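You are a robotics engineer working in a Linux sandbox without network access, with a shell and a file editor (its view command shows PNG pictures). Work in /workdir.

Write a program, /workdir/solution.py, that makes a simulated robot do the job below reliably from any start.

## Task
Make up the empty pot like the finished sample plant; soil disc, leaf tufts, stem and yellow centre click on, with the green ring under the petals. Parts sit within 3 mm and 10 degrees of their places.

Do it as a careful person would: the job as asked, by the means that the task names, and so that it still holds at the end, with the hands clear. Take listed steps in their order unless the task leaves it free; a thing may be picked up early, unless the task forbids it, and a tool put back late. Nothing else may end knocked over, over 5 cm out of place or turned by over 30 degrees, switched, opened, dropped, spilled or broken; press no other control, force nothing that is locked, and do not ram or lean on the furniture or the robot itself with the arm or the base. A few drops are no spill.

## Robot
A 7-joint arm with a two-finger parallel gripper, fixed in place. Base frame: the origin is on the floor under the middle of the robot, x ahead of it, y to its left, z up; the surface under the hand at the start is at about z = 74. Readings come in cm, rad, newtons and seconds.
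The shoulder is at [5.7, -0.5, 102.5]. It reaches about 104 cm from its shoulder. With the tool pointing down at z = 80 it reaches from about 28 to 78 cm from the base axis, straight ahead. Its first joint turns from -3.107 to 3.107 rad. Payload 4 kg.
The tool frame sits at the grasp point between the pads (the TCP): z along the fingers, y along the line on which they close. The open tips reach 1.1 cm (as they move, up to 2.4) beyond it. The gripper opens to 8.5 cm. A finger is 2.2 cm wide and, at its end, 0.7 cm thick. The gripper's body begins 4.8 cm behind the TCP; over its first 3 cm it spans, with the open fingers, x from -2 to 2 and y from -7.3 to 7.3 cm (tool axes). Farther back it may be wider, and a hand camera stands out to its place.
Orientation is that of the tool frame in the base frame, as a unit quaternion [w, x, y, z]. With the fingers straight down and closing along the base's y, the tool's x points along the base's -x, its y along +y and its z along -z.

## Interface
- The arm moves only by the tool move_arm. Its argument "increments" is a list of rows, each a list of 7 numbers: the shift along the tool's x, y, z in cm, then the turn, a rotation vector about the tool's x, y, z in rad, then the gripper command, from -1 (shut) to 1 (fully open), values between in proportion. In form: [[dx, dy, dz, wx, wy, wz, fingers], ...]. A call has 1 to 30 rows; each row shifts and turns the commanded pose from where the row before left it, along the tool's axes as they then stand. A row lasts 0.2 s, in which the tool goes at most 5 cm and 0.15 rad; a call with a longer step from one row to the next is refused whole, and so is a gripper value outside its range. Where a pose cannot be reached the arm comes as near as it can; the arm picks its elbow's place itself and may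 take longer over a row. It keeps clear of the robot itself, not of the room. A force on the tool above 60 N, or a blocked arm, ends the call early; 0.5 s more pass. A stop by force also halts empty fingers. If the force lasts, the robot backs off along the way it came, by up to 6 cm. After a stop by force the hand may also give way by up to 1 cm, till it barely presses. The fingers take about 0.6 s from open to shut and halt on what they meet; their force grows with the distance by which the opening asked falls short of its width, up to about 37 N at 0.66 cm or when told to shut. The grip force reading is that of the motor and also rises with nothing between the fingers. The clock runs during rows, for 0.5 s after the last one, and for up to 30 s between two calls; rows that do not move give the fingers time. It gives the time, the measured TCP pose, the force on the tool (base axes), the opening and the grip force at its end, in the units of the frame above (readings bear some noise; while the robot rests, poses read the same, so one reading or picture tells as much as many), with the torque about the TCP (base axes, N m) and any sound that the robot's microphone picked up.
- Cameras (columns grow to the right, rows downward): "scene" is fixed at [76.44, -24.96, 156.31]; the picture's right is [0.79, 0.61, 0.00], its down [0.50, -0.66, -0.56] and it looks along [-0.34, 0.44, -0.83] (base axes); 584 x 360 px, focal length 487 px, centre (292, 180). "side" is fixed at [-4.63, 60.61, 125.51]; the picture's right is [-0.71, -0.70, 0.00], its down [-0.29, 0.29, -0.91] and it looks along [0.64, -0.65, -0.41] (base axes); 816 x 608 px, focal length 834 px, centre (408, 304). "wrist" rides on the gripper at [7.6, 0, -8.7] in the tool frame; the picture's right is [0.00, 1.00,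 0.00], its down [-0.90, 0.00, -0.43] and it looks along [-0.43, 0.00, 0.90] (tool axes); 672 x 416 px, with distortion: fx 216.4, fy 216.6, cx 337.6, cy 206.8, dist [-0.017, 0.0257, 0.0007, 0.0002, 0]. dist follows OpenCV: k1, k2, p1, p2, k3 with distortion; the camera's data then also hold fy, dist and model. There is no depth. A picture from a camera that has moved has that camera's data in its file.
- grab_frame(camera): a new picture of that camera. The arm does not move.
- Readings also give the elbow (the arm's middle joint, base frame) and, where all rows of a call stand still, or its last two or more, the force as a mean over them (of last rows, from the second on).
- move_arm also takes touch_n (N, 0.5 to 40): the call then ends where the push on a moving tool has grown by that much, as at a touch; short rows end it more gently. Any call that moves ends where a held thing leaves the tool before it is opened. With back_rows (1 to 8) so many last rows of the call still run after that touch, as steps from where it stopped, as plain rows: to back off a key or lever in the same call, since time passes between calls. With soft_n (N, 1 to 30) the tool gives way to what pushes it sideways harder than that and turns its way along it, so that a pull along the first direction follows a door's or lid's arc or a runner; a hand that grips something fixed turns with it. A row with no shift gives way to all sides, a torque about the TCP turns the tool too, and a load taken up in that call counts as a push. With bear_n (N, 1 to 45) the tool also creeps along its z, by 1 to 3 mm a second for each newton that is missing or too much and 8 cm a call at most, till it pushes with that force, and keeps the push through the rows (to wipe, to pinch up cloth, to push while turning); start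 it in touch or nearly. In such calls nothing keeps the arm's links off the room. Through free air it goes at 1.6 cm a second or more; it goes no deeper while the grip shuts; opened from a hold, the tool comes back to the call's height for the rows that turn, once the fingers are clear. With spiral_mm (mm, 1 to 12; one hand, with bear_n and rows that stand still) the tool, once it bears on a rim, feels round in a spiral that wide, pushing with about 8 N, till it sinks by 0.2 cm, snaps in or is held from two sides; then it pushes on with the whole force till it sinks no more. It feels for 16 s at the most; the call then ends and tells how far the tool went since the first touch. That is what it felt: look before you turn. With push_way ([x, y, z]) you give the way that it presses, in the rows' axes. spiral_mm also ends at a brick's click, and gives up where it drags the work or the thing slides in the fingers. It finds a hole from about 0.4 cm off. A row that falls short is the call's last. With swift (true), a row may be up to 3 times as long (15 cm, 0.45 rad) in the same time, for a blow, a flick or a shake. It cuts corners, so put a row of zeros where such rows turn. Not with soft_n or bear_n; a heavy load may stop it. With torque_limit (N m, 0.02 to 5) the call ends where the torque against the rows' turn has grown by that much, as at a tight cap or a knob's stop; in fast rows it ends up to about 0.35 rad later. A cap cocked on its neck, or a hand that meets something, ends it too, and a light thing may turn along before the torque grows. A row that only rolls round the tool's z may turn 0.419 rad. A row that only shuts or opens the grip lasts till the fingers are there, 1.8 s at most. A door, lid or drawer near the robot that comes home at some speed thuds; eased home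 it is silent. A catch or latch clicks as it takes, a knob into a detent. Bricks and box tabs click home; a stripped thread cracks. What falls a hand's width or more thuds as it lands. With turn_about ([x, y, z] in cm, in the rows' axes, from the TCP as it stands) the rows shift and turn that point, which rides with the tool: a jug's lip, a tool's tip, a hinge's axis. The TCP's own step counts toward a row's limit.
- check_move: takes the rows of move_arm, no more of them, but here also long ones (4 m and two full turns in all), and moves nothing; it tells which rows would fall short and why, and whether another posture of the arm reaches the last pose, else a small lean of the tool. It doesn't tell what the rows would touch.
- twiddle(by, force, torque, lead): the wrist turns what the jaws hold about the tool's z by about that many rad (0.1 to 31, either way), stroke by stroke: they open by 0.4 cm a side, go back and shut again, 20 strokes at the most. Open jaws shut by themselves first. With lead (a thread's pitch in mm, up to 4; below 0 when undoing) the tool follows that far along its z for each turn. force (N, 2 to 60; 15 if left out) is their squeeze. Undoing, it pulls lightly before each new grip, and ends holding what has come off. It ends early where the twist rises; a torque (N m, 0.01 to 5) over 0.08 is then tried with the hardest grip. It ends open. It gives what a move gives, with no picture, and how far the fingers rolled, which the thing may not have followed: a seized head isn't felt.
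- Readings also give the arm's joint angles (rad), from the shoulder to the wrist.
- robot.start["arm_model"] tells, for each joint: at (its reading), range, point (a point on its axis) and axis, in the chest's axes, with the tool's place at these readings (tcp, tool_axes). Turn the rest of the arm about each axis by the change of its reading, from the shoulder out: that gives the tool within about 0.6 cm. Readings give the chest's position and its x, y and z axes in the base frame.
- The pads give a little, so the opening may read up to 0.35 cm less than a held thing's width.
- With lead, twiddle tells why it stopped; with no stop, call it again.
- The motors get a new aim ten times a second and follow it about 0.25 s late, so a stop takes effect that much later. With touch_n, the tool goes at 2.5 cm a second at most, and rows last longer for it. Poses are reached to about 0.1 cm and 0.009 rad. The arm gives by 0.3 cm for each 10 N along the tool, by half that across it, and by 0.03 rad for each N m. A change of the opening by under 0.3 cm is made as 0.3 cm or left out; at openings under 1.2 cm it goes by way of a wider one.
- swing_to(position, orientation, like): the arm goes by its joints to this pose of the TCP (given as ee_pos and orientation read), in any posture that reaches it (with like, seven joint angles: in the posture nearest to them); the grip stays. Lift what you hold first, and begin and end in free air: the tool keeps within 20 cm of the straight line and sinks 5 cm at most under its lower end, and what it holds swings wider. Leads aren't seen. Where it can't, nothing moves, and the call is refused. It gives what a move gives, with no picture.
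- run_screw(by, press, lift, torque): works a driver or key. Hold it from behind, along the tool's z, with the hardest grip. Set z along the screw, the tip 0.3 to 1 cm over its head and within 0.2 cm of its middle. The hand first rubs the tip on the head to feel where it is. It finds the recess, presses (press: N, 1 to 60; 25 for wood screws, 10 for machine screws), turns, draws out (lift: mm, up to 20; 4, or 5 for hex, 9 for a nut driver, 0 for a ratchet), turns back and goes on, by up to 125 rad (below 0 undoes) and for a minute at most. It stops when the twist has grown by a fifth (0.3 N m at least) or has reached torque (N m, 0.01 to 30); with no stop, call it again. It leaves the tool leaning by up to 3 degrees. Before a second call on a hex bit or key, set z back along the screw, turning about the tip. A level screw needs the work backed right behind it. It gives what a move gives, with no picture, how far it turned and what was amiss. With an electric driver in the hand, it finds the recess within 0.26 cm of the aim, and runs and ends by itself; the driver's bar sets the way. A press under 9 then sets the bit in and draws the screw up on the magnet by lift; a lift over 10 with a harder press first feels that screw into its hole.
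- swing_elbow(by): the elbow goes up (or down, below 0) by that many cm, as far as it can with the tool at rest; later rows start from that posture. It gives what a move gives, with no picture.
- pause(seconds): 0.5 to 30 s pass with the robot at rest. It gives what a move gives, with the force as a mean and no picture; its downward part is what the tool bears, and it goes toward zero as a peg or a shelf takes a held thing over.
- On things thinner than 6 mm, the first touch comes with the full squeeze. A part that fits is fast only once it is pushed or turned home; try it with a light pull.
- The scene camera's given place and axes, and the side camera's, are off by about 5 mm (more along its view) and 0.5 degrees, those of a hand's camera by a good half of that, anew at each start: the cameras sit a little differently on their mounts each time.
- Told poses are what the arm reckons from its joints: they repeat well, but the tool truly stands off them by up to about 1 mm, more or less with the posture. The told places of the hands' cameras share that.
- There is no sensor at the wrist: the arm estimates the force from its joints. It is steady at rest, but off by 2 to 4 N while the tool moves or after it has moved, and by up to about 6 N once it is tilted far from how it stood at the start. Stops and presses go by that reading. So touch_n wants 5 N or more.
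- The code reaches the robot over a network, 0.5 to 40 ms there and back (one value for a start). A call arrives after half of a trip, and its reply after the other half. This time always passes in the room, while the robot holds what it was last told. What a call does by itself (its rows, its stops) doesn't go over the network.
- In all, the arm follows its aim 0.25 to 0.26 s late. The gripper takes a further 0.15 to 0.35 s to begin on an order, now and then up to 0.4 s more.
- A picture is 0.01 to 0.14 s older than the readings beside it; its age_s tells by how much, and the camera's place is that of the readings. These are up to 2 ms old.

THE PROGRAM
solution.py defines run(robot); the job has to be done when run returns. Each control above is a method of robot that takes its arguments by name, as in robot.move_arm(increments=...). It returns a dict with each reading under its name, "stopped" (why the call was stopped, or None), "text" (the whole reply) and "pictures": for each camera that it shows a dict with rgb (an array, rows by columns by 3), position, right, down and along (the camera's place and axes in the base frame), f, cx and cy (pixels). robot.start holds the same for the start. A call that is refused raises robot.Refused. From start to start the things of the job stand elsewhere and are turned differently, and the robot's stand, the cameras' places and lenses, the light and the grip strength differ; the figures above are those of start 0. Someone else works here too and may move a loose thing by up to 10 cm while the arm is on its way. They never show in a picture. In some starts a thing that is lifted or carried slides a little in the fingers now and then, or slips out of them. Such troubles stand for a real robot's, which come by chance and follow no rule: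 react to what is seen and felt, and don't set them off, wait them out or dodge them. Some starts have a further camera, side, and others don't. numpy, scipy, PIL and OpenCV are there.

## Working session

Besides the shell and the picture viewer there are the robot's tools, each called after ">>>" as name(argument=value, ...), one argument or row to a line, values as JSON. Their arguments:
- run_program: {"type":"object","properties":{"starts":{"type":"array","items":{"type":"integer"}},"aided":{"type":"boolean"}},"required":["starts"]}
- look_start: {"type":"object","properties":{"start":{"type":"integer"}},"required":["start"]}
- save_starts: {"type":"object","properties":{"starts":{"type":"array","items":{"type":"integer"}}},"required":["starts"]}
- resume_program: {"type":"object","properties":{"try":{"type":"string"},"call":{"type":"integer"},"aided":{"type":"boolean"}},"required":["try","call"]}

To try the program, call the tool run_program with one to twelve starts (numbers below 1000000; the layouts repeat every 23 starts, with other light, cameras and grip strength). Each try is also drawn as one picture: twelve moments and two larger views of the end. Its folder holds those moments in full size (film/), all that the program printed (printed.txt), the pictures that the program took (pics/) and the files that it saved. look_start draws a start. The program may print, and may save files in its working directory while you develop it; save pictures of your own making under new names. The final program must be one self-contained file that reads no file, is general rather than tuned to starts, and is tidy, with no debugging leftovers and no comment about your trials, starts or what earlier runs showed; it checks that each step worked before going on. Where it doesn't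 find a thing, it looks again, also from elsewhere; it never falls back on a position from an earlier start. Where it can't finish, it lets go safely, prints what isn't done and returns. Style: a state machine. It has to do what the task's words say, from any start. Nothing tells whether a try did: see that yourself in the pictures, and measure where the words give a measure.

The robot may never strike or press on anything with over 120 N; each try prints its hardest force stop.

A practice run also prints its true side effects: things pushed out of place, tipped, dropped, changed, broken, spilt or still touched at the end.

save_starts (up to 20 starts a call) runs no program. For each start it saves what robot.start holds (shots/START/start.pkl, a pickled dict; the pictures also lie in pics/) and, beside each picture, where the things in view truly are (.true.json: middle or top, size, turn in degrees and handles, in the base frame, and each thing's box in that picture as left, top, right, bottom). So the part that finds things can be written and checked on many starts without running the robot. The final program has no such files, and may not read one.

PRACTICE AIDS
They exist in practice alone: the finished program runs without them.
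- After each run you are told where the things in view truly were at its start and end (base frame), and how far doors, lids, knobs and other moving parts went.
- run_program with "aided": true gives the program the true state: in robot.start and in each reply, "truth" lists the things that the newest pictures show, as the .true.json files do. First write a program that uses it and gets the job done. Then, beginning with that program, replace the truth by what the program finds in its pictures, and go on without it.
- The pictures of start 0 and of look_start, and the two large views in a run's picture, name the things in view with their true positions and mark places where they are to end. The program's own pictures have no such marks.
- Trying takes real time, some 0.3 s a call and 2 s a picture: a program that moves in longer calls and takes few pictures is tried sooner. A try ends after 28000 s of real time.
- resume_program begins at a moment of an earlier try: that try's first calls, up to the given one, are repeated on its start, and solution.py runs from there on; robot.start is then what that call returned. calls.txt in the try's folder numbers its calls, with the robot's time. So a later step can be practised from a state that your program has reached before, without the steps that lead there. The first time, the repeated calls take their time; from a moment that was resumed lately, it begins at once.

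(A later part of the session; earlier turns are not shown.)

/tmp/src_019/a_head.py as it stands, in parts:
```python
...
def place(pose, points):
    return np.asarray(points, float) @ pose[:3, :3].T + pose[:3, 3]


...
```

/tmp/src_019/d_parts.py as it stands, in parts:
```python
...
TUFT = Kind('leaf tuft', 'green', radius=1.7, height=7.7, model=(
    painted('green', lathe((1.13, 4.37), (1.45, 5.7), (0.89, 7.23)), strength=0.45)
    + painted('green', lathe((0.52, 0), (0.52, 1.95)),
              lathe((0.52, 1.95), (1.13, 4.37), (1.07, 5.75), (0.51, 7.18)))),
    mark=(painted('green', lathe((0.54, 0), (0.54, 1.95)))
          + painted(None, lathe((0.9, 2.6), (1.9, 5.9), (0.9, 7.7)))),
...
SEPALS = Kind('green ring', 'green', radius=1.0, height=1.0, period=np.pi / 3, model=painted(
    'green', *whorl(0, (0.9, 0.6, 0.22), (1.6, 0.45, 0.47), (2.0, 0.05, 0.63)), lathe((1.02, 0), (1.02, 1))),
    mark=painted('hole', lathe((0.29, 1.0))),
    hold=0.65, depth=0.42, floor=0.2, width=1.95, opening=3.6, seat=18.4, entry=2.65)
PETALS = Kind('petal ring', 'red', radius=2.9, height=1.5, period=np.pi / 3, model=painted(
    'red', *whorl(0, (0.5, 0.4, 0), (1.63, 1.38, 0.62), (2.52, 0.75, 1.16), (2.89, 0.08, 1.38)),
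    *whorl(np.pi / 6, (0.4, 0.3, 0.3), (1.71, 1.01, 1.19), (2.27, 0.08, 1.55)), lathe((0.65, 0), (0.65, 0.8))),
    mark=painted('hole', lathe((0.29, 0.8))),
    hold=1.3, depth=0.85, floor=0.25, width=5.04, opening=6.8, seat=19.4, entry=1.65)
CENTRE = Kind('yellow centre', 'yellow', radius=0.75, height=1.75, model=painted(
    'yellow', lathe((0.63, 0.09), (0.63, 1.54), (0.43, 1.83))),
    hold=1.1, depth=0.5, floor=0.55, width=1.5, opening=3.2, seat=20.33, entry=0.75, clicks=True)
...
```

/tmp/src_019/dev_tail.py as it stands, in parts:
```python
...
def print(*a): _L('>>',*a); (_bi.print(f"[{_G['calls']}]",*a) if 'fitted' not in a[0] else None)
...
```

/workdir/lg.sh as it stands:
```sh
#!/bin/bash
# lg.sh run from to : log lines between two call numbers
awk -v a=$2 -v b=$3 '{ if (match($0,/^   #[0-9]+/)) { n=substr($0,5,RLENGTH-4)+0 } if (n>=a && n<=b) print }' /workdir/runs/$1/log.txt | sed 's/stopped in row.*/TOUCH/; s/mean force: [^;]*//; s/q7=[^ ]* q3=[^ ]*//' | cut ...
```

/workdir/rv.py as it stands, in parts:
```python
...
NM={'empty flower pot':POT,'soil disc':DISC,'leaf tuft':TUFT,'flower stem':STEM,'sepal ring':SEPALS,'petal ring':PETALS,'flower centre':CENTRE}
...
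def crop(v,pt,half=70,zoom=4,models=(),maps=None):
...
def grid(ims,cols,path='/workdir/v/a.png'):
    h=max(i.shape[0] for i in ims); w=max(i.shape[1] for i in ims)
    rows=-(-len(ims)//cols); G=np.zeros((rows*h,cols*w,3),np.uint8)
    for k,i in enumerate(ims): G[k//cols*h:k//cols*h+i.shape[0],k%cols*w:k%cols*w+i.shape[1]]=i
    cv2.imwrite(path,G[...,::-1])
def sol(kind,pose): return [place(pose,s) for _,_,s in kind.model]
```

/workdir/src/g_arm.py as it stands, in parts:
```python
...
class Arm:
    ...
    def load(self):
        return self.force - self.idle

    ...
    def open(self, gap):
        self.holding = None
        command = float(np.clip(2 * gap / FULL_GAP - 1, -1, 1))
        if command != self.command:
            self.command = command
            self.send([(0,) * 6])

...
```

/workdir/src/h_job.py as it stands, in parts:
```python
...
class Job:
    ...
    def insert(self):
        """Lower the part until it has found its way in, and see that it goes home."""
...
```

```bash
cd /workdir && head -8 runs/020_start6/log.txt | cut -c1-200; head -5 runs/020_start6/calls.txt | cut -c1-400; python3 - <<'E'
import pickle,glob,numpy as np
np.set_printoptions(precision=2,suppress=True,linewidth=200)
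for k in range(23):
    try: d=pickle.load(open(f'/workdir/shots/{k}/start.pkl','rb'))
    except Exception as e: print(k,'none'); continue
    print(k,d['ee_pos'],d['orientation'],d['joint angles'],d['elbow'])
E
```

```text
== find_work  t=0 call=0
   #1 1r  [51.25, -8.09, 108.01] F[-0.8, 0.4, 0.3] g8.51 q7=-2.78 q3=0.56  
>> find_work: it found no way there; nothing moved
== recover  t=1.3 call=1
   #2 1r  [51.25, -8.08, 107.99] F[-0.7, 0.5, 0.3] g8.51 q7=-2.78 q3=0.56  mean force: [-0.73, 0.44, 0.15]
== find_work  t=2.0 call=2
   #3 1r  [51.25, -8.08, 108.0] F[-0.8, 0.5, 0.2] g8.51 q7=-2.78 q3=0.56  
>> find_work: it found no way there; nothing moved
1 1.3 s move_arm
2 2.0 s move_arm
3 2.7 s move_arm
4 3.4 s move_arm
5 4.2 s move_arm
0 [45.22, 8.33, 112.25] [0.0, 0.0, 1.0, 0.0] [-0.562, 0.415, -1.203, 1.353, 0.387, 1.627, 2.555] [19.4, -9.61, 141.17]
1 [30.95, 34.06, 107.65] [0.001, 0.0, 1.0, 0.0] [0.935, 0.267, 0.0, 1.447, 0.002, 1.428, 2.204] [13.0, 8.6, 143.09]
2 [4.03, -42.05, 106.44] [0.001, 0.003, 1.0, 0.0] [-1.616, 0.269, 0.009, 1.484, -0.005, 1.389, -1.52] [4.89, -11.1, 143.0]
3 [52.61, -7.12, 101.91] [-0.001, -0.001, 1.0, 0.0] [0.337, 0.476, 0.778, 1.442, -0.335, 1.361, -2.684] [24.81, 5.79, 139.69]
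4 [42.53, 17.45, 103.29] [0.0, -0.001, 1.0, 0.0] [-0.04, 0.314, -0.649, 1.595, 0.195, 1.299, 2.505] [18.62, -1.21, 142.6]
5 [26.37, 37.69, 105.97] [0.0, 0.001, 1.0, 0.001] [1.035, 0.29, -0.051, 1.471, 0.014, 1.379, 2.054] [12.61, 10.0, 142.8]
6 [51.25, -8.09, 105.77] [0.0, 0.0, 1.0, 0.0] [0.187, 0.386, 0.557, 1.386, -0.201, 1.428, -2.777] [21.99, 2.39, 141.29]
7 [53.97, -6.18, 102.71] [0.0, -0.001, 1.0, 0.0] [0.328, 0.496, 0.754, 1.379, -0.337, 1.398, -2.717] [25.51, 5.89, 139.31]
8 [46.01, -2.05, 109.25] [0.001, 0.002, 1.0, 0.001] [2.176, -0.742, 1.372, 1.499, 0.74, 1.756, 2.433] [22.81, -22.4, 133.89]
9 [45.1, 9.74, 109.1] [0.0, 0.0, 1.0, 0.0] [-0.567, 0.483, -1.3, 1.44, 0.464, 1.562, 2.438] [21.49, -11.09, 140.02]
10 [33.96, 31.03, 109.38] [0.0, -0.001, 1.0, 0.0] [0.792, 0.253, -0.056, 1.41, 0.014, 1.478, 2.295] [13.81, 7.11, 143.2]
11 [45.85, 3.1, 102.38] [0.0, 0.0, 1.0, 0.0] [2.276, -0.717, 1.529, 1.677, 0.717, 1.518, 2.334] [24.5, -19.98, 134.6]
12 [50.31, -15.32, 102.94] [0.002, -0.001, 1.0, -0.001] [0.148, 0.454, 0.759, 1.433, -0.312, 1.375, -2.52] [24.81, 2.12, 140.1]
13 [23.73, 29.2, 111.36] [0.0, -0.001, 1.0, 0.0] [1.0, 0.066, -0.023, 1.573, 0.002, 1.501, 2.119] [7.99, 2.1, 144.51]
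14 [45.03, 9.37, 111.06] [0.0, 0.0, 1.0, 0.0] [-0.552, 0.436, -1.236, 1.388, 0.41, 1.599, 2.503] [20.22, -9.9, 140.9]
15 [33.12, 17.88, 112.18] [0.0, 0.0, 1.0, 0.0] [0.424, 0.03, -0.161, 1.587, 0.005, 1.525, 2.557] [7.33, 0.0, 144.5]
16 [49.74, -21.91, 103.6] [0.0, 0.0, 1.0, 0.0] [-0.063, 0.487, 0.67, 1.335, -0.298, 1.419, -2.421] [25.99, -1.89, 139.52]
17 [33.09, 29.91, 104.45] [0.0, 0.0, 1.0, 0.0] [0.806, 0.239, -0.031, 1.588, 0.007, 1.314, 2.302] [13.31, 6.81, 143.4]
18 [42.08, 18.33, 102.07] [0.0, 0.0, 1.0, 0.0] [-0.03, 0.328, -0.672, 1.625, 0.211, 1.264, 2.461] [19.2, -1.11, 142.4]
19 [44.73, -10.66, 105.12] [0.001, 0.0, 1.0, 0.0] [0.124, 0.239, 0.51, 1.592, -0.119, 1.34, -2.742] [16.3, 0.7, 143.3]
20 [45.12, 8.94, 103.56] [0.001, 0.001, 1.0, 0.0] [-0.536, 0.442, -1.117, 1.593, 0.405, 1.36, 2.51] [20.5, -9.7, 140.8]
21 [44.98, -9.78, 103.35] [0.001, -0.001, 1.0, 0.0] [0.271, 0.269, 0.679, 1.641, -0.175, 1.295, -2.704] [17.3, 2.4, 142.9]
22 [41.94, 18.79, 106.07] [0.0, -0.001, 1.0, 0.0] [0.028, 0.29, -0.606, 1.524, 0.168, 1.379, 2.496] [17.7, -0.3, 142.9]
```

```bash
cd /workdir && for s in 1 16 4 0; do echo "#### $s"; awk '/^== aim (stem|green|petal|yellow)/{p=1} /^== (choose|inspect)/{p=0} p' runs/020_start$s/log.txt | grep -E "^== aim|fit n|held|seat |release" | cut -c1-170 | grep -v "^== release" | sed 's/rot \[.*//' ; done | head -120
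```

```text
#### 1
== aim stem t=294.8 call=206
      fit n=21 v=1 score 0.82 moved [0.17 0.15 0.  ] 
      fit n=3 v=1 score 0.82 moved [-0.14  0.02  0.  ] 
    held [-0.15 -0.03 10.55] [ 0.02  0.   -1.  ] stem [64.    8.87 95.57] lean 1 h-8 err [ 0.   -0.03  0.07] tilt 0
    seat [64.26  9.01 83.26] vs pot [0.04 0.   0.  ] pot [64.21  9.01 78.61] lean 0 h0 err [0.01 0.01 0.01] tilt 0
      fit n=25 v=1 score 0.81 moved [ 0.02 -0.02  0.  ] 
      fit n=4 v=1 score 0.88 moved [-0.01 -0.01  0.  ] 
== aim green ring t=331.0 call=236
      fit n=25 v=2 score 0.80 moved [-0.05 -0.    0.  ] 
      fit n=3 v=2 score 0.65 moved [-0.01 -0.09  0.  ] 
      fit n=7 v=1 score 0.83 moved [-0.06  0.02 -0.  ] 
      fit n=1 v=1 score 0.55 moved [-0.17 -0.04 -0.  ] 
    held [-0.48 -0.01  2.69] [ 0.3   0.   -0.95] green ring [65.02  3.06 98.47] lean 0 h-160 err [-0.28 -0.14 -0.03] tilt 0
    seat [64.23  8.95 93.26] vs pot [ 0.05 -0.03  0.  ] pot [64.18  8.99 78.61] lean 0 h0 err [-0.02 -0.01  0.01] tilt 0
      fit n=32 v=1 score 0.83 moved [0.07 0.01 0.  ] 
      fit n=7 v=1 score 0.92 moved [ 0. -0.  0.] 
== aim petal ring t=389.0 call=284
      fit n=32 v=2 score 0.85 moved [-0.06 -0.01  0.  ] 
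      fit n=10 v=2 score 0.83 moved [-0.01  0.03  0.  ] 
      fit n=13 v=1 score 0.88 moved [-0.48  0.1  -0.  ] 
      fit n=1 v=1 score 0.77 moved [0.03 0.03 0.  ] 
    held [-0.37 -0.18  2.45] [-0. -0. -1.] petal ring [64.67  3.22 98.7 ] lean 0 h-157 err [-0.33 -0.08 -0.3 ] tilt 16
    seat [64.04  8.98 94.26] vs pot [-0.16  0.    0.  ] pot [64.2   8.98 78.61] lean 0 h0 err [-0.   -0.02  0.01] tilt 0
      fit n=45 v=1 score 0.84 moved [0.02 0.   0.  ] 
      fit n=13 v=1 score 0.95 moved [-0.05  0.03  0.  ] 
== aim yellow centre t=429.2 call=316
      fit n=45 v=2 score 0.85 moved [-0.07  0.01  0.  ] 
      fit n=16 v=2 score 0.92 moved [-0.02  0.01  0.  ] 
      fit n=1 v=1 score 0.61 moved [0.14 0.22 0.  ] 
    held [ 0.21 -0.2   2.89] [ 0.  0. -1.] yellow centre [65.44  3.36 98.76] lean 0 h169 err [0.14 0.16 0.06] tilt 0
    seat [64.05  8.91 95.19] vs pot [-0.1  -0.08  0.  ] pot [64.15  8.99 78.61] lean 0 h0 err [-0.05 -0.01  0.01] tilt 0
== aim yellow centre t=477.7 call=362
      fit n=45 v=2 score 0.85 moved [0.01 0.01 0.  ] 
      fit n=16 v=2 score 0.92 moved [-0.02  0.01  0.  ] 
      fit n=1 v=1 score 0.63 moved [-0.02 -0.01 -0.  ] 
    held [ 0.19 -0.19  2.89] [ 0.  0. -1.] yellow centre [65.21  3.14 98.79] lean 0 h-118 err [0.11 0.14 0.09] tilt 0
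    seat [64.14  9.01 95.19] vs pot [-0.02  0.01  0.  ] pot [64.16  9.   78.61] lean 0 h0 err [-0.04  0.    0.01] tilt 0
      fit n=46 v=1 score 0.80 moved [0.01 0.01 0.  ] 
      fit n=1 v=1 score 0.70 moved [-0.16 -0.07  0.  ] 
#### 16
== aim stem t=278.9 call=188
      fit n=21 v=1 score 0.76 moved [-0.07  0.19  0.  ] 
      fit n=3 v=1 score 0.89 moved [ 0.05 -0.14  0.  ] 
    held [ 0.09  0.13 10.57] [-0.01 -0.01 -1.  ] stem [53.97 -4.05 95.51] lean 1 h123 err [ 0.07 -0.05  0.01] tilt 1
    seat [54.   -3.94 83.31] vs pot [ 0.14 -0.16  0.  ] pot [53.86 -3.79 78.66] lean 0 h0 err [0.16 0.11 0.06] tilt 0
      fit n=25 v=1 score 0.76 moved [ 0.01 -0.06  0.  ] 
      fit n=4 v=1 score 0.83 moved [ 0.09 -0.04  0.  ] 
== aim green ring t=335.7 call=222
      fit n=25 v=2 score 0.82 moved [-0.03  0.01  0.  ] 
      fit n=3 v=2 score 0.73 moved [-0.03 -0.03  0.  ] 
      fit n=7 v=1 score 0.88 moved [-0.09  0.03 -0.  ] 
      fit n=1 v=1 score 0.72 moved [ 0.16 -0.02  0.  ] 
    held [ 0.04 -0.02  2.58] [ 0.  0. -1.] green ring [53.53 -9.89 98.51] lean 0 h92 err [0.03 0.01 0.01] tilt 0
    seat [53.61 -3.72 93.31] vs pot [-0.22  0.12  0.  ] pot [53.83 -3.84 78.66] lean 0 h0 err [0.13 0.06 0.06] tilt 0
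      fit n=32 v=1 score 0.80 moved [-0.04  0.    0.  ] 
      fit n=7 v=1 score 0.83 moved [-0.08 -0.22  0.  ] 
== aim petal ring t=386.3 call=264
      fit n=32 v=2 score 0.82 moved [-0.   -0.01  0.  ] 
      fit n=10 v=2 score 0.84 moved [-0.09 -0.01  0.  ] 
      fit n=13 v=1 score 0.96 moved [-0.12  0.05 -0.  ] 
      fit n=1 v=1 score 0.81 moved [ 0.08 -0.02  0.  ] 
    held [ 0.03 -0.03  2.42] [-0.  0. -1.] petal ring [53.31 -9.81 98.8 ] lean 0 h88 err [ 0.01 -0.01  0.1 ] tilt 1
    seat [53.74 -3.86 94.31] vs pot [-0.05 -0.01  0.  ] pot [53.79 -3.85 78.66] lean 0 h0 err [0.09 0.05 0.06] tilt 0
      fit n=45 v=1 score 0.83 moved [-0.04  0.04  0.  ] 
      fit n=13 v=1 score 0.96 moved [-0.08  0.02  0.  ] 
== aim yellow centre t=420.1 call=289
      fit n=45 v=2 score 0.85 moved [-0.02 -0.03  0.  ] 
      fit n=16 v=2 score 0.92 moved [-0.07  0.01  0.  ] 
      fit n=1 v=1 score 0.79 moved [-0.12  0.05  0.  ] 
    held [-0.12 -0.04  2.98] [ 0.  0. -1.] yellow centre [53.11 -9.76 98.78] lean 0 h11 err [ 0.01  0.04 -0.12] tilt 4
    seat [53.72 -3.88 95.24] vs pot [-0.02 -0.04  0.  ] pot [53.73 -3.84 78.66] lean 0 h0 err [0.03 0.06 0.06] tilt 0
      fit n=46 v=1 score 0.80 moved [ 0.01 -0.    0.  ] 
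      fit n=1 v=1 score 0.70 moved [-0.17 -0.01  0.  ] 
#### 4
== aim stem t=292.4 call=200
      fit n=21 v=1 score 0.80 moved [0.32 0.14 0.  ] 
      fit n=3 v=1 score 0.81 moved [-0.06  0.05  0.  ] 
    held [-1.06 -0.06 10.65] [ 0.11  0.01 -0.99] stem [62.34  1.66 95.54] lean 0 h-38 err [ 0.04  0.06 -0.06] tilt 0
    seat [62.54  1.85 83.27] vs pot [-0.18  0.03  0.  ] pot [62.72  1.82 78.62] lean 0 h0 err [0.02 0.02 0.02] tilt 0
      fit n=25 v=1 score 0.79 moved [-0.   -0.01  0.  ] 
      fit n=4 v=1 score 0.85 moved [-0.08 -0.    0.  ] 
== aim green ring t=335.6 call=235
      fit n=25 v=2 score 0.83 moved [ 0.04 -0.02  0.  ] 
      fit n=3 v=2 score 0.76 moved [-0.03 -0.02  0.  ] 
      fit n=7 v=1 score 0.88 moved [-0.24  0.01  0.  ] 
      fit n=1 v=1 score 0.82 moved [ 0.16 -0.03 -0.  ] 
    held [-0.02  0.01  2.63] [-0.1 -0.  -1. ] green ring [62.73 -4.27 98.43] lean 0 h-86 err [ 0.03  0.03 -0.07] tilt 1
    seat [62.62  1.76 93.27] vs pot [-0.13 -0.02  0.  ] pot [62.75  1.79 78.62] lean 0 h0 err [ 0.05 -0.01  0.02] tilt 0
      fit n=32 v=1 score 0.83 moved [-0.   -0.01  0.  ] 
      fit n=7 v=1 score 0.91 moved [-0.11  0.    0.  ] 
== aim petal ring t=385.6 call=275
      fit n=32 v=2 score 0.84 moved [-0.05  0.02  0.  ] 
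      fit n=10 v=2 score 0.84 moved [-0.02  0.03  0.  ] 
      fit n=13 v=1 score 0.95 moved [-0.12 -0.04 -0.  ] 
      fit n=1 v=1 score 0.82 moved [0.09 0.   0.  ] 
    held [-0.05  0.05  2.47] [ 0. -0. -1.] petal ring [62.87 -4.26 98.79] lean 0 h-112 err [-0.03 -0.06 -0.01] tilt 2
    seat [62.76  1.82 94.27] vs pot [0.06 0.02 0.  ] pot [62.7   1.8  78.62] lean 0 h0 err [-0.   -0.    0.02] tilt 0
      fit n=45 v=1 score 0.85 moved [ 0.05 -0.01  0.  ] 
      fit n=13 v=1 score 0.95 moved [-0.03 -0.01  0.  ] 
== aim yellow centre t=420.3 call=302
      fit n=45 v=2 score 0.86 moved [-0.04  0.    0.  ] 
      fit n=16 v=2 score 0.91 moved [-0.01  0.01  0.  ] 
      fit n=1 v=1 score 0.71 moved [0.14 0.16 0.  ] 
    held [ 0.12 -0.16  2.88] [ 0.  0. -1.] yellow centre [63.06 -4.13 98.84] lean 0 h-135 err [0.16 0.17 0.04] tilt 1
    seat [62.69  1.79 95.2 ] vs pot [-0.02  0.01  0.  ] pot [62.71  1.78 78.62] lean 0 h0 err [ 0.01 -0.02  0.02] tilt 0
      fit n=46 v=1 score 0.82 moved [-0.07  0.16  0.  ] 
      fit n=1 v=1 score 0.73 moved [-0.17 -0.03  0.  ] 
#### 0
== aim stem t=291.3 call=202
      fit n=21 v=1 score 0.81 moved [0.24 0.05 0.  ] 
      fit n=3 v=1 score 0.82 moved [ 0.04 -0.19  0.  ] 
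    held [-0.05  0.15 10.67] [-0.   -0.02 -1.  ] stem [58.88  3.89 95.6 ] lean 1 h99 err [-0.12 -0.01 -0.  ] tilt 1
    seat [59.05  3.99 83.33] vs pot [-0.14 -0.03  0.  ] pot [59.19  4.02 78.68] lean 0 h0 err [0.09 0.12 0.08] tilt 0
      fit n=25 v=1 score 0.80 moved [0.07 0.03 0.  ] 
      fit n=4 v=1 score 0.87 moved [ 0.01 -0.05  0.  ] 
== aim green ring t=358.8 call=250
      fit n=25 v=2 score 0.83 moved [-0.03  0.01  0.  ] 
      fit n=3 v=2 score 0.76 moved [-0.01 -0.02  0.  ] 
      fit n=7 v=1 score 0.85 moved [-0.24  0.05 -0.  ] 
```

```bash
cd /workdir && cat > /tmp/t1.py <<'E'
import sys; sys.path.insert(0,'/workdir')
from rv import *
ims=[]
for st in (1,4,16,0,2,3):
    V=load(f'020_start{st}/../020_start{st}')
    v=[v for v in V if v.s['tag']=='aim' and v.s['kind']=='yellow centre'][1]
    pose=v.tool@v.s['held']
    M=[(sol(CENTRE,pose),(255,0,0))]
    s=place(pose,[0,0,.9])
    ims+= [crop(v,s,30,6,M),crop(v,s,30,6,M,['yellow'])]
grid(ims,4)
E
python3 /tmp/t1.py
```

```text
(no output)
```

View /workdir/v/a.png

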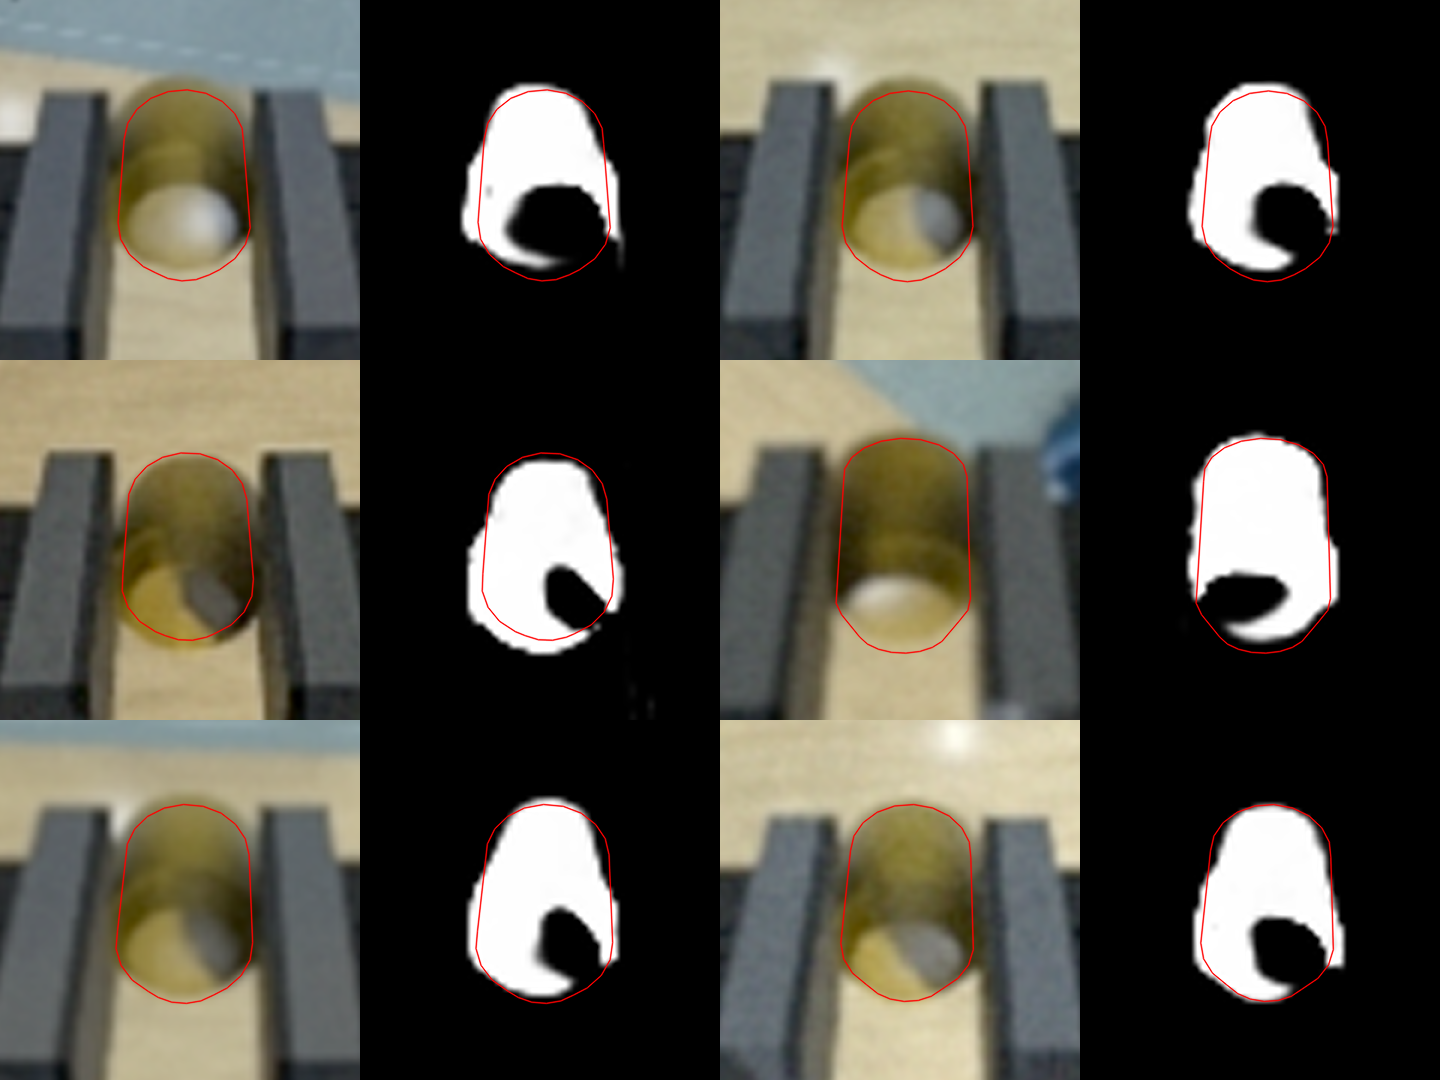

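```bash
cd /workdir && ./lg.sh 020_start3 64 135 215 | grep -v "bear_n': [12][0-9]}" | cut -c1-215 | head -75
```

```text
   #64 pic 18
      fit n=3 v=1 score 0.80 moved [-0.01 -0.    0.  ] rot [0. 0. 0.]
   #65 1r  [64.3, 4.09, 85.1] F[-0.1, 0.7, 0.5] g5.15   
   #66 8r {'touch_n': 7} [64.3, 4.06, 82.19] F[0.0, 0.2, 1.0] g5.15   
   #67 1r  [64.3, 4.06, 82.2] F[0.2, 0.3, 1.0] g3.41   
   #68 1r  [64.3, 4.06, 82.2] F[0.1, 0.3, 1.1] g3.41   
   #69 4r {'touch_n': 25} [64.32, 4.1, 83.69] F[1.7, 0.8, -1.3] g3.41   
   #70 1r  [64.24, 4.03, 86.22] F[2.2, 1.0, 1.3] g3.41   
    held [ 0.03 -0.01  7.34] [-0.  0. -1.] leaf tuft [64.28  4.03 82.73] lean 0 h-180 err [-0.12  0.03  0.03] tilt 0
== aim leaf tuft t=127.4 call=70
   #71 11r  [57.38, -4.36, 93.62] F[1.2, 0.5, 0.7] g3.41   
   #72 pic 19
      fit n=9 v=1 score 0.96 moved [0.06 0.1  0.  ] rot [ 0.    0.   -0.82]
      fit n=1 v=1 score 0.63 moved [ 0.05 -0.    0.  ] rot [0. 0. 0.]
      fit n=2 v=1 score 0.81 moved [-0.03 -0.09  0.  ] rot [-0.83  0.27 -0.  ]
    held [-0.04  0.04  7.34] [ 0.01 -0.01 -1.  ] leaf tuft [57.41 -4.37 90.13] lean 1 h92 err [-0.09 -0.07 -0.07] tilt 1
    seat [57.56 -4.37 81.45] vs pot [ 0.05 -0.    0.  ] pot [55.14 -6.05 78.6 ] lean 0 h0 err [-0.06  0.05 -0.  ] tilt 0
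== insert leaf tuft t=130.2 call=72
   #73 1r  [57.57, -4.39, 93.64] F[1.4, -0.1, 0.2] g3.41  rel [ 0.05 -0.    4.85] 
   #74 1r  [57.45, -4.46, 90.37] F[1.1, -0.7, -1.7] g3.41  rel [-0.09 -0.    1.58] 
   #75 1r  [57.54, -4.36, 90.38] F[0.7, -0.1, -1.3] g3.41  rel [0.04 0.03 1.59] 
   #76 12r {'touch_n': 5.0} [57.63, -4.38, 89.72] F[0.8, -0.2, -1.4] g3.41  rel [ 0.09 -0.02  0.93] TOUCH
   #77 4r {'bear_n': 8, 'spiral_mm': 5} [57.14, -4.58, 89.46] F[2.4, -1.3, 7.9] g3.41  rel [-0.4   0.01  0.67] ; the tool went since the first touch: [-0.48, -0.18, -0.26]
   #78 1r  [57.16, -4.59, 89.46] F[1.7, -0.1, 8.9] g3.41  rel [-0.4   0.02  0.67] 
   #79 4r {'bear_n': 8} [57.16, -4.59, 89.46] F[1.5, 0.1, 9.0] g3.41  rel [-0.39  0.04  0.67] 
   #86 1r  [57.37, -4.4, 89.42] F[0.7, 0.7, 19.6] g3.41  rel [-0.08  0.05  0.63] 
   #89 1r  [57.46, -4.27, 89.42] F[1.0, 1.0, 23.5] g3.41  rel [0.11 0.07 0.63] 
   #91 1r  [57.33, -3.71, 89.09] F[-1.2, 5.6, 23.2] g3.35  rel [0.33 0.68 0.3 ] 
   #92 1r  [57.25, -3.52, 89.02] F[0.1, 4.8, 20.1] g3.35  rel [0.37 0.87 0.23] 
   #93 1r  [57.22, -3.42, 88.97] F[-0.5, 3.3, 19.5] g3.32  rel [0.39 0.96 0.18] 
   #95 1r  [56.96, -4.18, 88.65] F[1.6, 2.0, 2.6] g3.32  rel [-0.31  0.53 -0.14] 
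   #96 1r  [56.96, -4.36, 88.98] F[1.3, -0.1, -1.5] g3.32  rel [-0.45  0.36  0.19] 
   #97 1r  [56.97, -4.34, 89.18] F[1.3, 0.3, -1.9] g3.32  rel [-0.43  0.38  0.39] 
   #98 1r  [56.97, -4.34, 89.15] F[1.3, 0.2, -1.9] g3.32  rel [-0.44  0.38  0.36] 
   #99 1r  [56.91, -4.31, 90.71] F[1.5, 0.6, 0.4] g3.32  rel [-0.47  0.44  1.92] 
>> the leaf tuft did not go in
== aim leaf tuft t=174.6 call=99
   #100 6r  [57.47, -4.46, 93.65] F[0.5, 0.3, 0.8] g3.32   
   #101 pic 20
      fit n=9 v=1 score 0.92 moved [ 0.04 -0.04  0.  ] rot [ 0.   0.  -3.3]
      fit n=1 v=1 score 0.49 moved [0.03 0.01 0.  ] rot [0. 0. 0.]
      fit n=2 v=1 score 0.79 moved [ 0.29 -1.29  0.15] rot [-12.67  -2.8    0.05]
    held [-0.55  1.26  7.17] [ 0.1  -0.21 -0.97] leaf tuft [57.59 -4.88 90.21] lean 13 h102 err [-0.21 -0.18 -1.09] tilt 12
    seat [57.67 -4.54 81.45] vs pot [0.03 0.01 0.  ] pot [55.18 -6.09 78.6 ] lean 0 h0 err [-0.02  0.01 -0.  ] tilt 0
== insert leaf tuft t=176.5 call=101
   #102 3r  [57.76, -4.9, 93.82] F[0.2, 0.2, 1.3] g3.32  rel [ 0.09 -0.05  5.08] 
   #103 1r  [57.67, -4.89, 90.37] F[2.9, 1.1, 0.6] g3.32  rel [-0.03 -0.01  1.62] 
   #104 12r {'touch_n': 5.0} [57.66, -4.89, 88.7] F[1.0, -1.4, 2.4] g3.32  rel [-0.03  0.01 -0.04] TOUCH
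   #105 1r  [57.51, -5.03, 88.68] F[1.1, -0.6, 1.8] g3.32  rel [-0.23 -0.03 -0.06] 
   #106 1r  [57.43, -5.12, 88.69] F[1.3, -0.4, 2.0] g3.32  rel [-0.35 -0.06 -0.05] 
   #107 1r  [57.34, -5.21, 88.67] F[1.6, -0.4, 1.9] g3.32  rel [-0.47 -0.09 -0.07] 
   #108 4r {'bear_n': 8} [57.37, -5.22, 88.66] F[0.1, -0.4, 8.5] g3.32  rel [-0.45 -0.12 -0.08] 
   #109 1r  [57.32, -5.23, 88.66] F[3.0, 0.0, 7.5] g3.32  rel [-0.44 -0.13 -0.08] 
   #112 1r  [57.24, -5.27, 88.66] F[3.0, 0.7, 10.7] g3.32  rel [-0.49 -0.12 -0.08] 
   #115 1r  [57.19, -5.32, 88.65] F[1.8, 1.1, 16.0] g3.32  rel [-0.56 -0.12 -0.09] 
   #117 1r  [57.07, -5.4, 88.63] F[1.2, 0.3, 18.5] g3.32  rel [-0.7  -0.14 -0.11] 
   #118 1r  [56.94, -5.49, 88.6] F[1.6, 0.1, 16.4] g3.32  rel [-0.86 -0.15 -0.14] 
   #119 1r  [56.81, -5.59, 88.57] F[0.9, -0.1, 16.3] g3.32  rel [-1.02 -0.16 -0.17] 
   #121 1r  [56.62, -5.73, 88.48] F[0.0, -0.9, 18.0] g3.32  rel [-1.26 -0.18 -0.26] 
   #122 1r  [56.41, -5.9, 88.39] F[-0.4, -1.8, 18.0] g3.32  rel [-1.54 -0.22 -0.35] 
   #123 1r  [56.17, -6.02, 88.32] F[-0.5, -2.0, 16.4] g3.32  rel [-1.82 -0.19 -0.42] 
   #125 1r  [55.91, -6.21, 87.7] F[-2.1, -2.6, 13.5] g3.32  rel [-2.17 -0.19 -1.04] 
   #126 1r  [55.72, -6.3, 87.67] F[-2.4, -2.6, 11.8] g3.32  rel [-2.39 -0.16 -1.07] 
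   #127 1r  [55.54, -6.41, 87.59] F[-2.6, -2.9, 11.5] g3.32  rel [-2.61 -0.17 -1.15] 
   #128 1r  [57.59, -4.97, 88.03] F[-1.6, -2.2, 9.4] g3.32  rel [-0.15 -0.02 -0.71] 
   #129 1r  [57.56, -5.03, 88.43] F[-1.7, -2.6, 3.3] g3.32  rel [-0.22 -0.06 -0.32] 
   #130 1r  [57.64, -4.93, 88.71] F[0.9, -1.2, 0.6] g3.32  rel [-0.06 -0.03 -0.04] 
   #131 1r  [57.64, -4.91, 88.7] F[1.0, -1.1, 0.5] g3.32  rel [-0.06  0.   -0.04] 
   #132 1r  [57.59, -4.92, 90.64] F[2.0, -1.7, -0.5] g3.32  rel [-0.1   0.    1.89] 
>> the leaf tuft did not go in
== aim leaf tuft t=207.0 call=132
   #133 19r  [56.36, -8.5, 93.71] F[2.5, 1.0, 0.6] g3.32   
   #134 pic 21
      fit n=9 v=1 score 0.95 moved [-0.1   0.11  0.  ] rot [ 0.    0.   -0.26]
      fit n=1 v=1 score 0.66 moved [0.02 0.02 0.  ] rot [0. 0. 0.]
```

```bash
cd /workdir && cat > /tmp/t1.py <<'E'
import sys; sys.path.insert(0,'/workdir')
from rv import *
ims=[]
V=load(f'020_start3')
for v in [v for v in V if v.s['tag']=='aim' and v.s['kind']=='leaf tuft'][:12]:
    pose=v.tool@v.s['held']
    M=[(sol(TUFT,pose),(255,0,0))]
    s=place(pose,[0,0,2])
    im=crop(v,s,90,2,M); cv2.putText(im,str(v.s['call']),(5,20),0,.7,(255,0,0),2); ims.append(im)
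grid(ims,4)
E
python3 /tmp/t1.py
```

```text
(no output)
```

View /workdir/v/a.png

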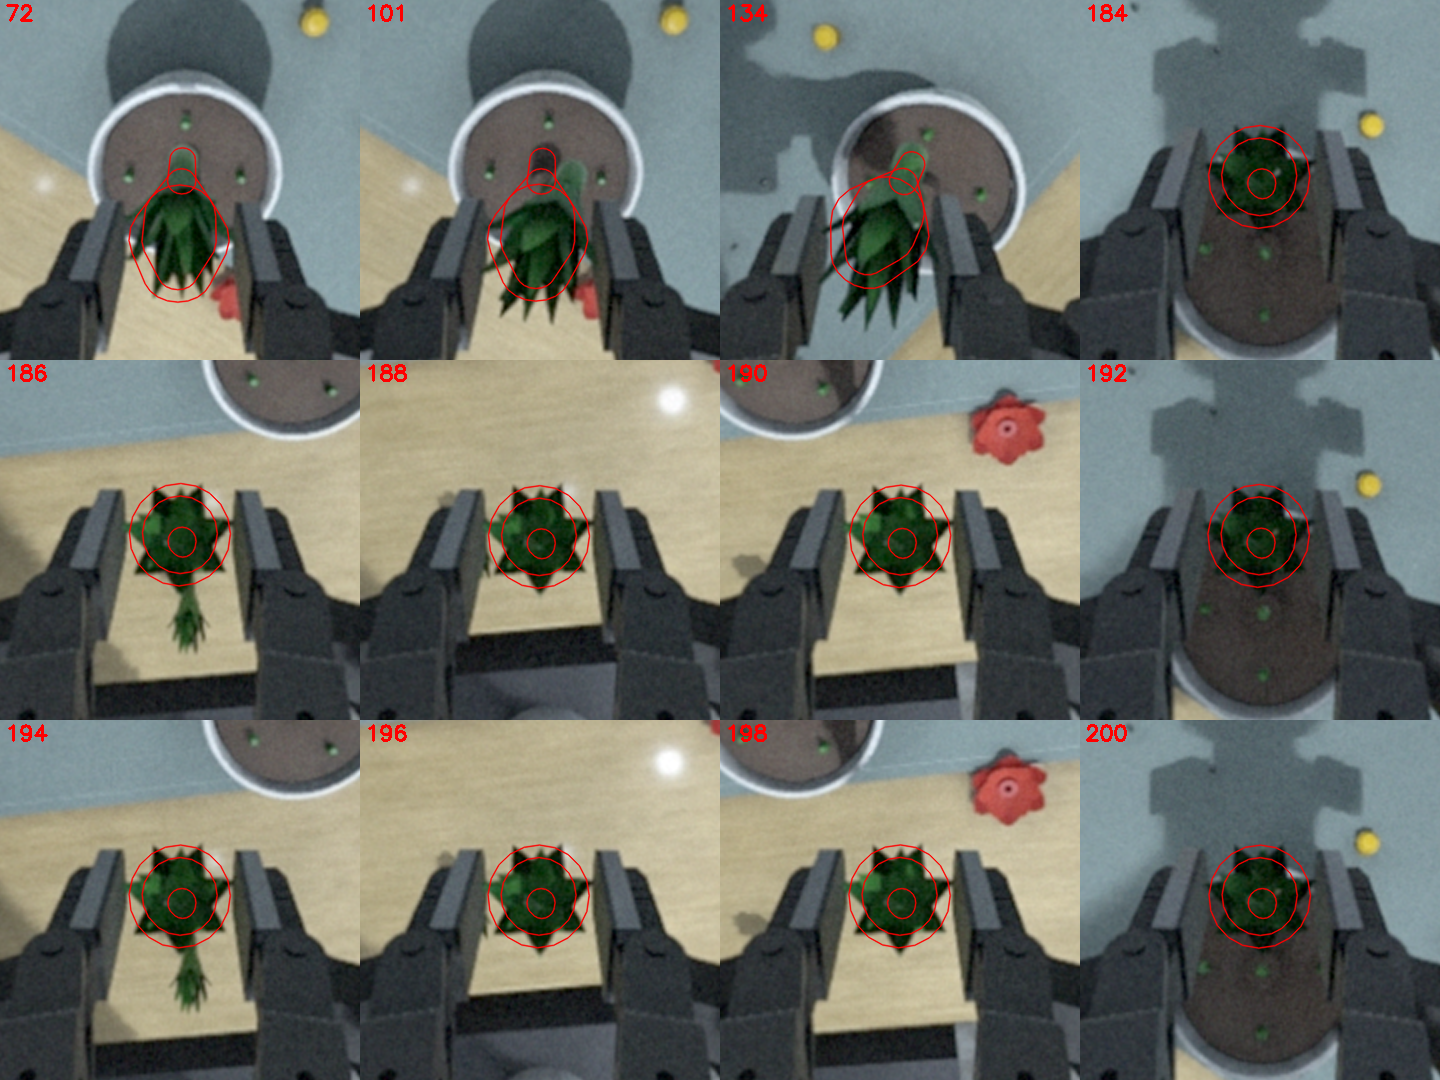

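```bash
cd /workdir && ./lg.sh 020_start1 269 303 200 | cut -c1-200; cat > /tmp/t1.py <<'E'
import sys; sys.path.insert(0,'/workdir')
from rv import *
ims=[]
V=load(f'020_start1/../020_start1')
for v in V:
    if v.s['kind'] in('petal ring',) and v.s['tag'] in('grasp','aim','release') or v.s['kind']=='green ring' and v.s['tag']=='aim':
        K=PETALS if v.s['kind']=='petal ring' else SEPALS
        M=[] if v.s['held'] is None else [(sol(K,v.tool@v.s['held']),(255,255,0))]
        im=crop(v,place(v.tool,[0,0,3]),80,3,M[:0]); cv2.putText(im,str(v.s['call']),(5,20),0,.7,(255,0,0),2); ims.append(im)
        print(v.s['call'],[(t['centre'],t['tilt']) for t in v.s['truth'] if NM.get(t['name']) is K], v.tool[:3,3])
grid(ims,3)
E
python3 /tmp/t1.py
```

```text
   #269 pic 47
      fit n=32 v=1 score 0.83 moved [0.07 0.01 0.  ] rot [ 0.    0.   -0.17]
      fit n=7 v=1 score 0.92 moved [ 0. -0.  0.] rot [0.   0.   0.24]
>> green ring fitted
== choose  t=369.1 call=269
== inspect petal ring t=369.1 call=269
   #270 21r  [64.25, 0.02, 83.1] F[0.1, 0.1, 0.3] g2.88   
   #271 pic 48
   #272 8r  [58.12, 0.14, 83.2] F[1.6, 0.2, -0.3] g2.88   
   #273 pic 49
   #274 7r  [52.16, 0.35, 82.5] F[-0.4, -0.9, 1.3] g2.88   
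   #275 pic 50
    petal ring [58.14 -2.83 75.64] lean 0 h0 err [ 0.04 -0.13 -0.06] tilt 0
== grasp petal ring t=378.2 call=275
   #276 1r  [52.19, 0.35, 82.54] F[-0.3, -0.9, 1.2] g6.8   
   #277 8r  [58.14, -2.77, 79.43] F[-0.7, -0.4, 0.1] g6.8   
   #278 pic 51
      fit n=13 v=1 score 0.97 moved [-0.01  0.    0.  ] rot [0. 0. 0.]
   #279 1r  [58.12, -2.85, 79.51] F[-1.5, -0.1, 1.8] g6.8   
   #280 6r {'touch_n': 7} [58.15, -2.78, 77.34] F[-1.0, 0.0, 0.2] g6.8   
   #281 1r  [58.16, -2.79, 77.37] F[-1.0, 0.0, 0.1] g5.04   
   #282 1r  [58.16, -2.78, 77.37] F[-1.0, 0.0, 0.2] g5.04   
   #283 4r {'touch_n': 25} [58.12, -2.75, 78.85] F[0.4, -0.2, -1.4] g5.04   
   #284 1r  [58.14, -2.81, 81.33] F[0.4, -0.8, -0.2] g5.04   
    held [0.05 0.01 2.45] [-0. -0. -1.] petal ring [58.15 -2.86 79.63] lean 0 h179 err [-0.05 -0.16 -0.07] tilt 3
== aim petal ring t=389.0 call=284
   #285 21r  [63.43, 14.95, 100.35] F[-0.1, -2.1, 0.1] g4.88   
   #286 pic 52
   #287 4r  [65.06, 3.08, 100.4] F[1.0, 1.0, -0.6] g4.88   
   #288 pic 53
      fit n=32 v=2 score 0.85 moved [-0.06 -0.01  0.  ] rot [0.   0.   0.06]
      fit n=10 v=2 score 0.83 moved [-0.01  0.03  0.  ] rot [0.   0.   0.94]
      fit n=13 v=1 score 0.88 moved [-0.48  0.1  -0.  ] rot [-0.04 -0.02  7.88]
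      fit n=1 v=1 score 0.77 moved [0.03 0.03 0.  ] rot [0. 0. 0.]
    held [-0.37 -0.18  2.45] [-0. -0. -1.] petal ring [64.67  3.22 98.7 ] lean 0 h-157 err [-0.33 -0.08 -0.3 ] tilt 16
    seat [64.04  8.98 94.26] vs pot [-0.16  0.    0.  ] pot [64.2   8.98 78.61] lean 0 h0 err [-0.   -0.02  0.01] tilt 0
== insert petal ring t=395.1 call=288
   #289 2r  [64.49, 8.71, 100.29] F[0.3, -1.5, -1.2] g4.88  rel [ 0.06 -0.1   3.59] 
   #290 1r  [64.4, 8.89, 99.1] F[-0.7, 0.4, -0.6] g4.88  rel [-0.02  0.1   2.4 ] 
   #291 1r  [64.38, 8.78, 99.0] F[0.2, -0.8, 0.4] g4.88  rel [-0.04 -0.01  2.3 ] 
   #292 16r {'touch_n': 5.0} [64.42, 8.75, 98.13] F[-1.6, -0.2, 1.0] g4.88  rel [-0.   -0.04  1.43] TOUCH
   #293 1r  [64.39, 8.76, 98.98] F[-0.4, -0.1, -0.5] g4.88  rel [ 0.08 -0.03  2.43] 
   #294 1r  [64.27, 8.84, 98.86] F[0.0, -1.3, -0.6] g4.88  rel [-0.03  0.05  2.31] 
   #295 16r {'touch_n': 5.0} [64.28, 8.84, 98.16] F[-1.1, 0.9, 1.0] g4.88  rel [-0.02  0.05  1.61] TOUCH
   #296 1r  [64.27, 8.83, 99.02] F[0.3, 0.4, -1.1] g4.88  rel [-0.03  0.04  2.47] 
   #297 1r  [64.28, 8.72, 98.87] F[-0.2, 1.5, -0.7] g4.88  rel [-0.03 -0.07  2.32] 
   #298 16r {'touch_n': 5.0} [64.28, 8.65, 97.66] F[-0.4, -2.5, 0.6] g4.88  rel [-0.03 -0.14  1.11] TOUCH
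   #299 4r {'bear_n': 7} [64.27, 8.68, 97.41] F[-0.3, -1.8, 5.2] g4.88  rel [-0.02 -0.11  0.86] 
   #300 1r  [64.28, 8.67, 97.42] F[0.1, -1.1, 1.6] g4.88  rel [-0.03 -0.12  0.87] 
== release petal ring t=408.8 call=300
   #301 1r  [64.27, 8.69, 97.41] F[0.0, -0.8, 1.3] g5.96   
   #302 2r  [64.25, 8.71, 101.01] F[0.0, -1.2, -1.0] g5.96   
   #303 pic 54
      fit n=45 v=1 score 0.84 moved [0.02 0.   0.  ] rot [ 0.    0.   -1.64]
      fit n=13 v=1 score 0.95 moved [-0.05  0.03  0.  ] rot [ 0.    0.   -5.66]
>> petal ring fitted
== choose  t=410.8 call=303
== inspect yellow centre t=410.8 call=303
238 [([63.6, 14.9, 98.4], 0)] [ 62.93  14.78 100.57]
240 [([65.3, 3.2, 98.5], 0)] [ 64.67   2.99 100.68]
278 [([58.1, -2.7, 75.7], 0)] [58.14 -2.77 79.43]
286 [([63.3, 15.2, 99.0], 16)] [ 63.43  14.95 100.35]
288 [([65.0, 3.3, 99.0], 16)] [ 65.06   3.08 100.4 ]
303 [([64.2, 9.1, 95.1], 0)] [ 64.25   8.71 101.01]
```

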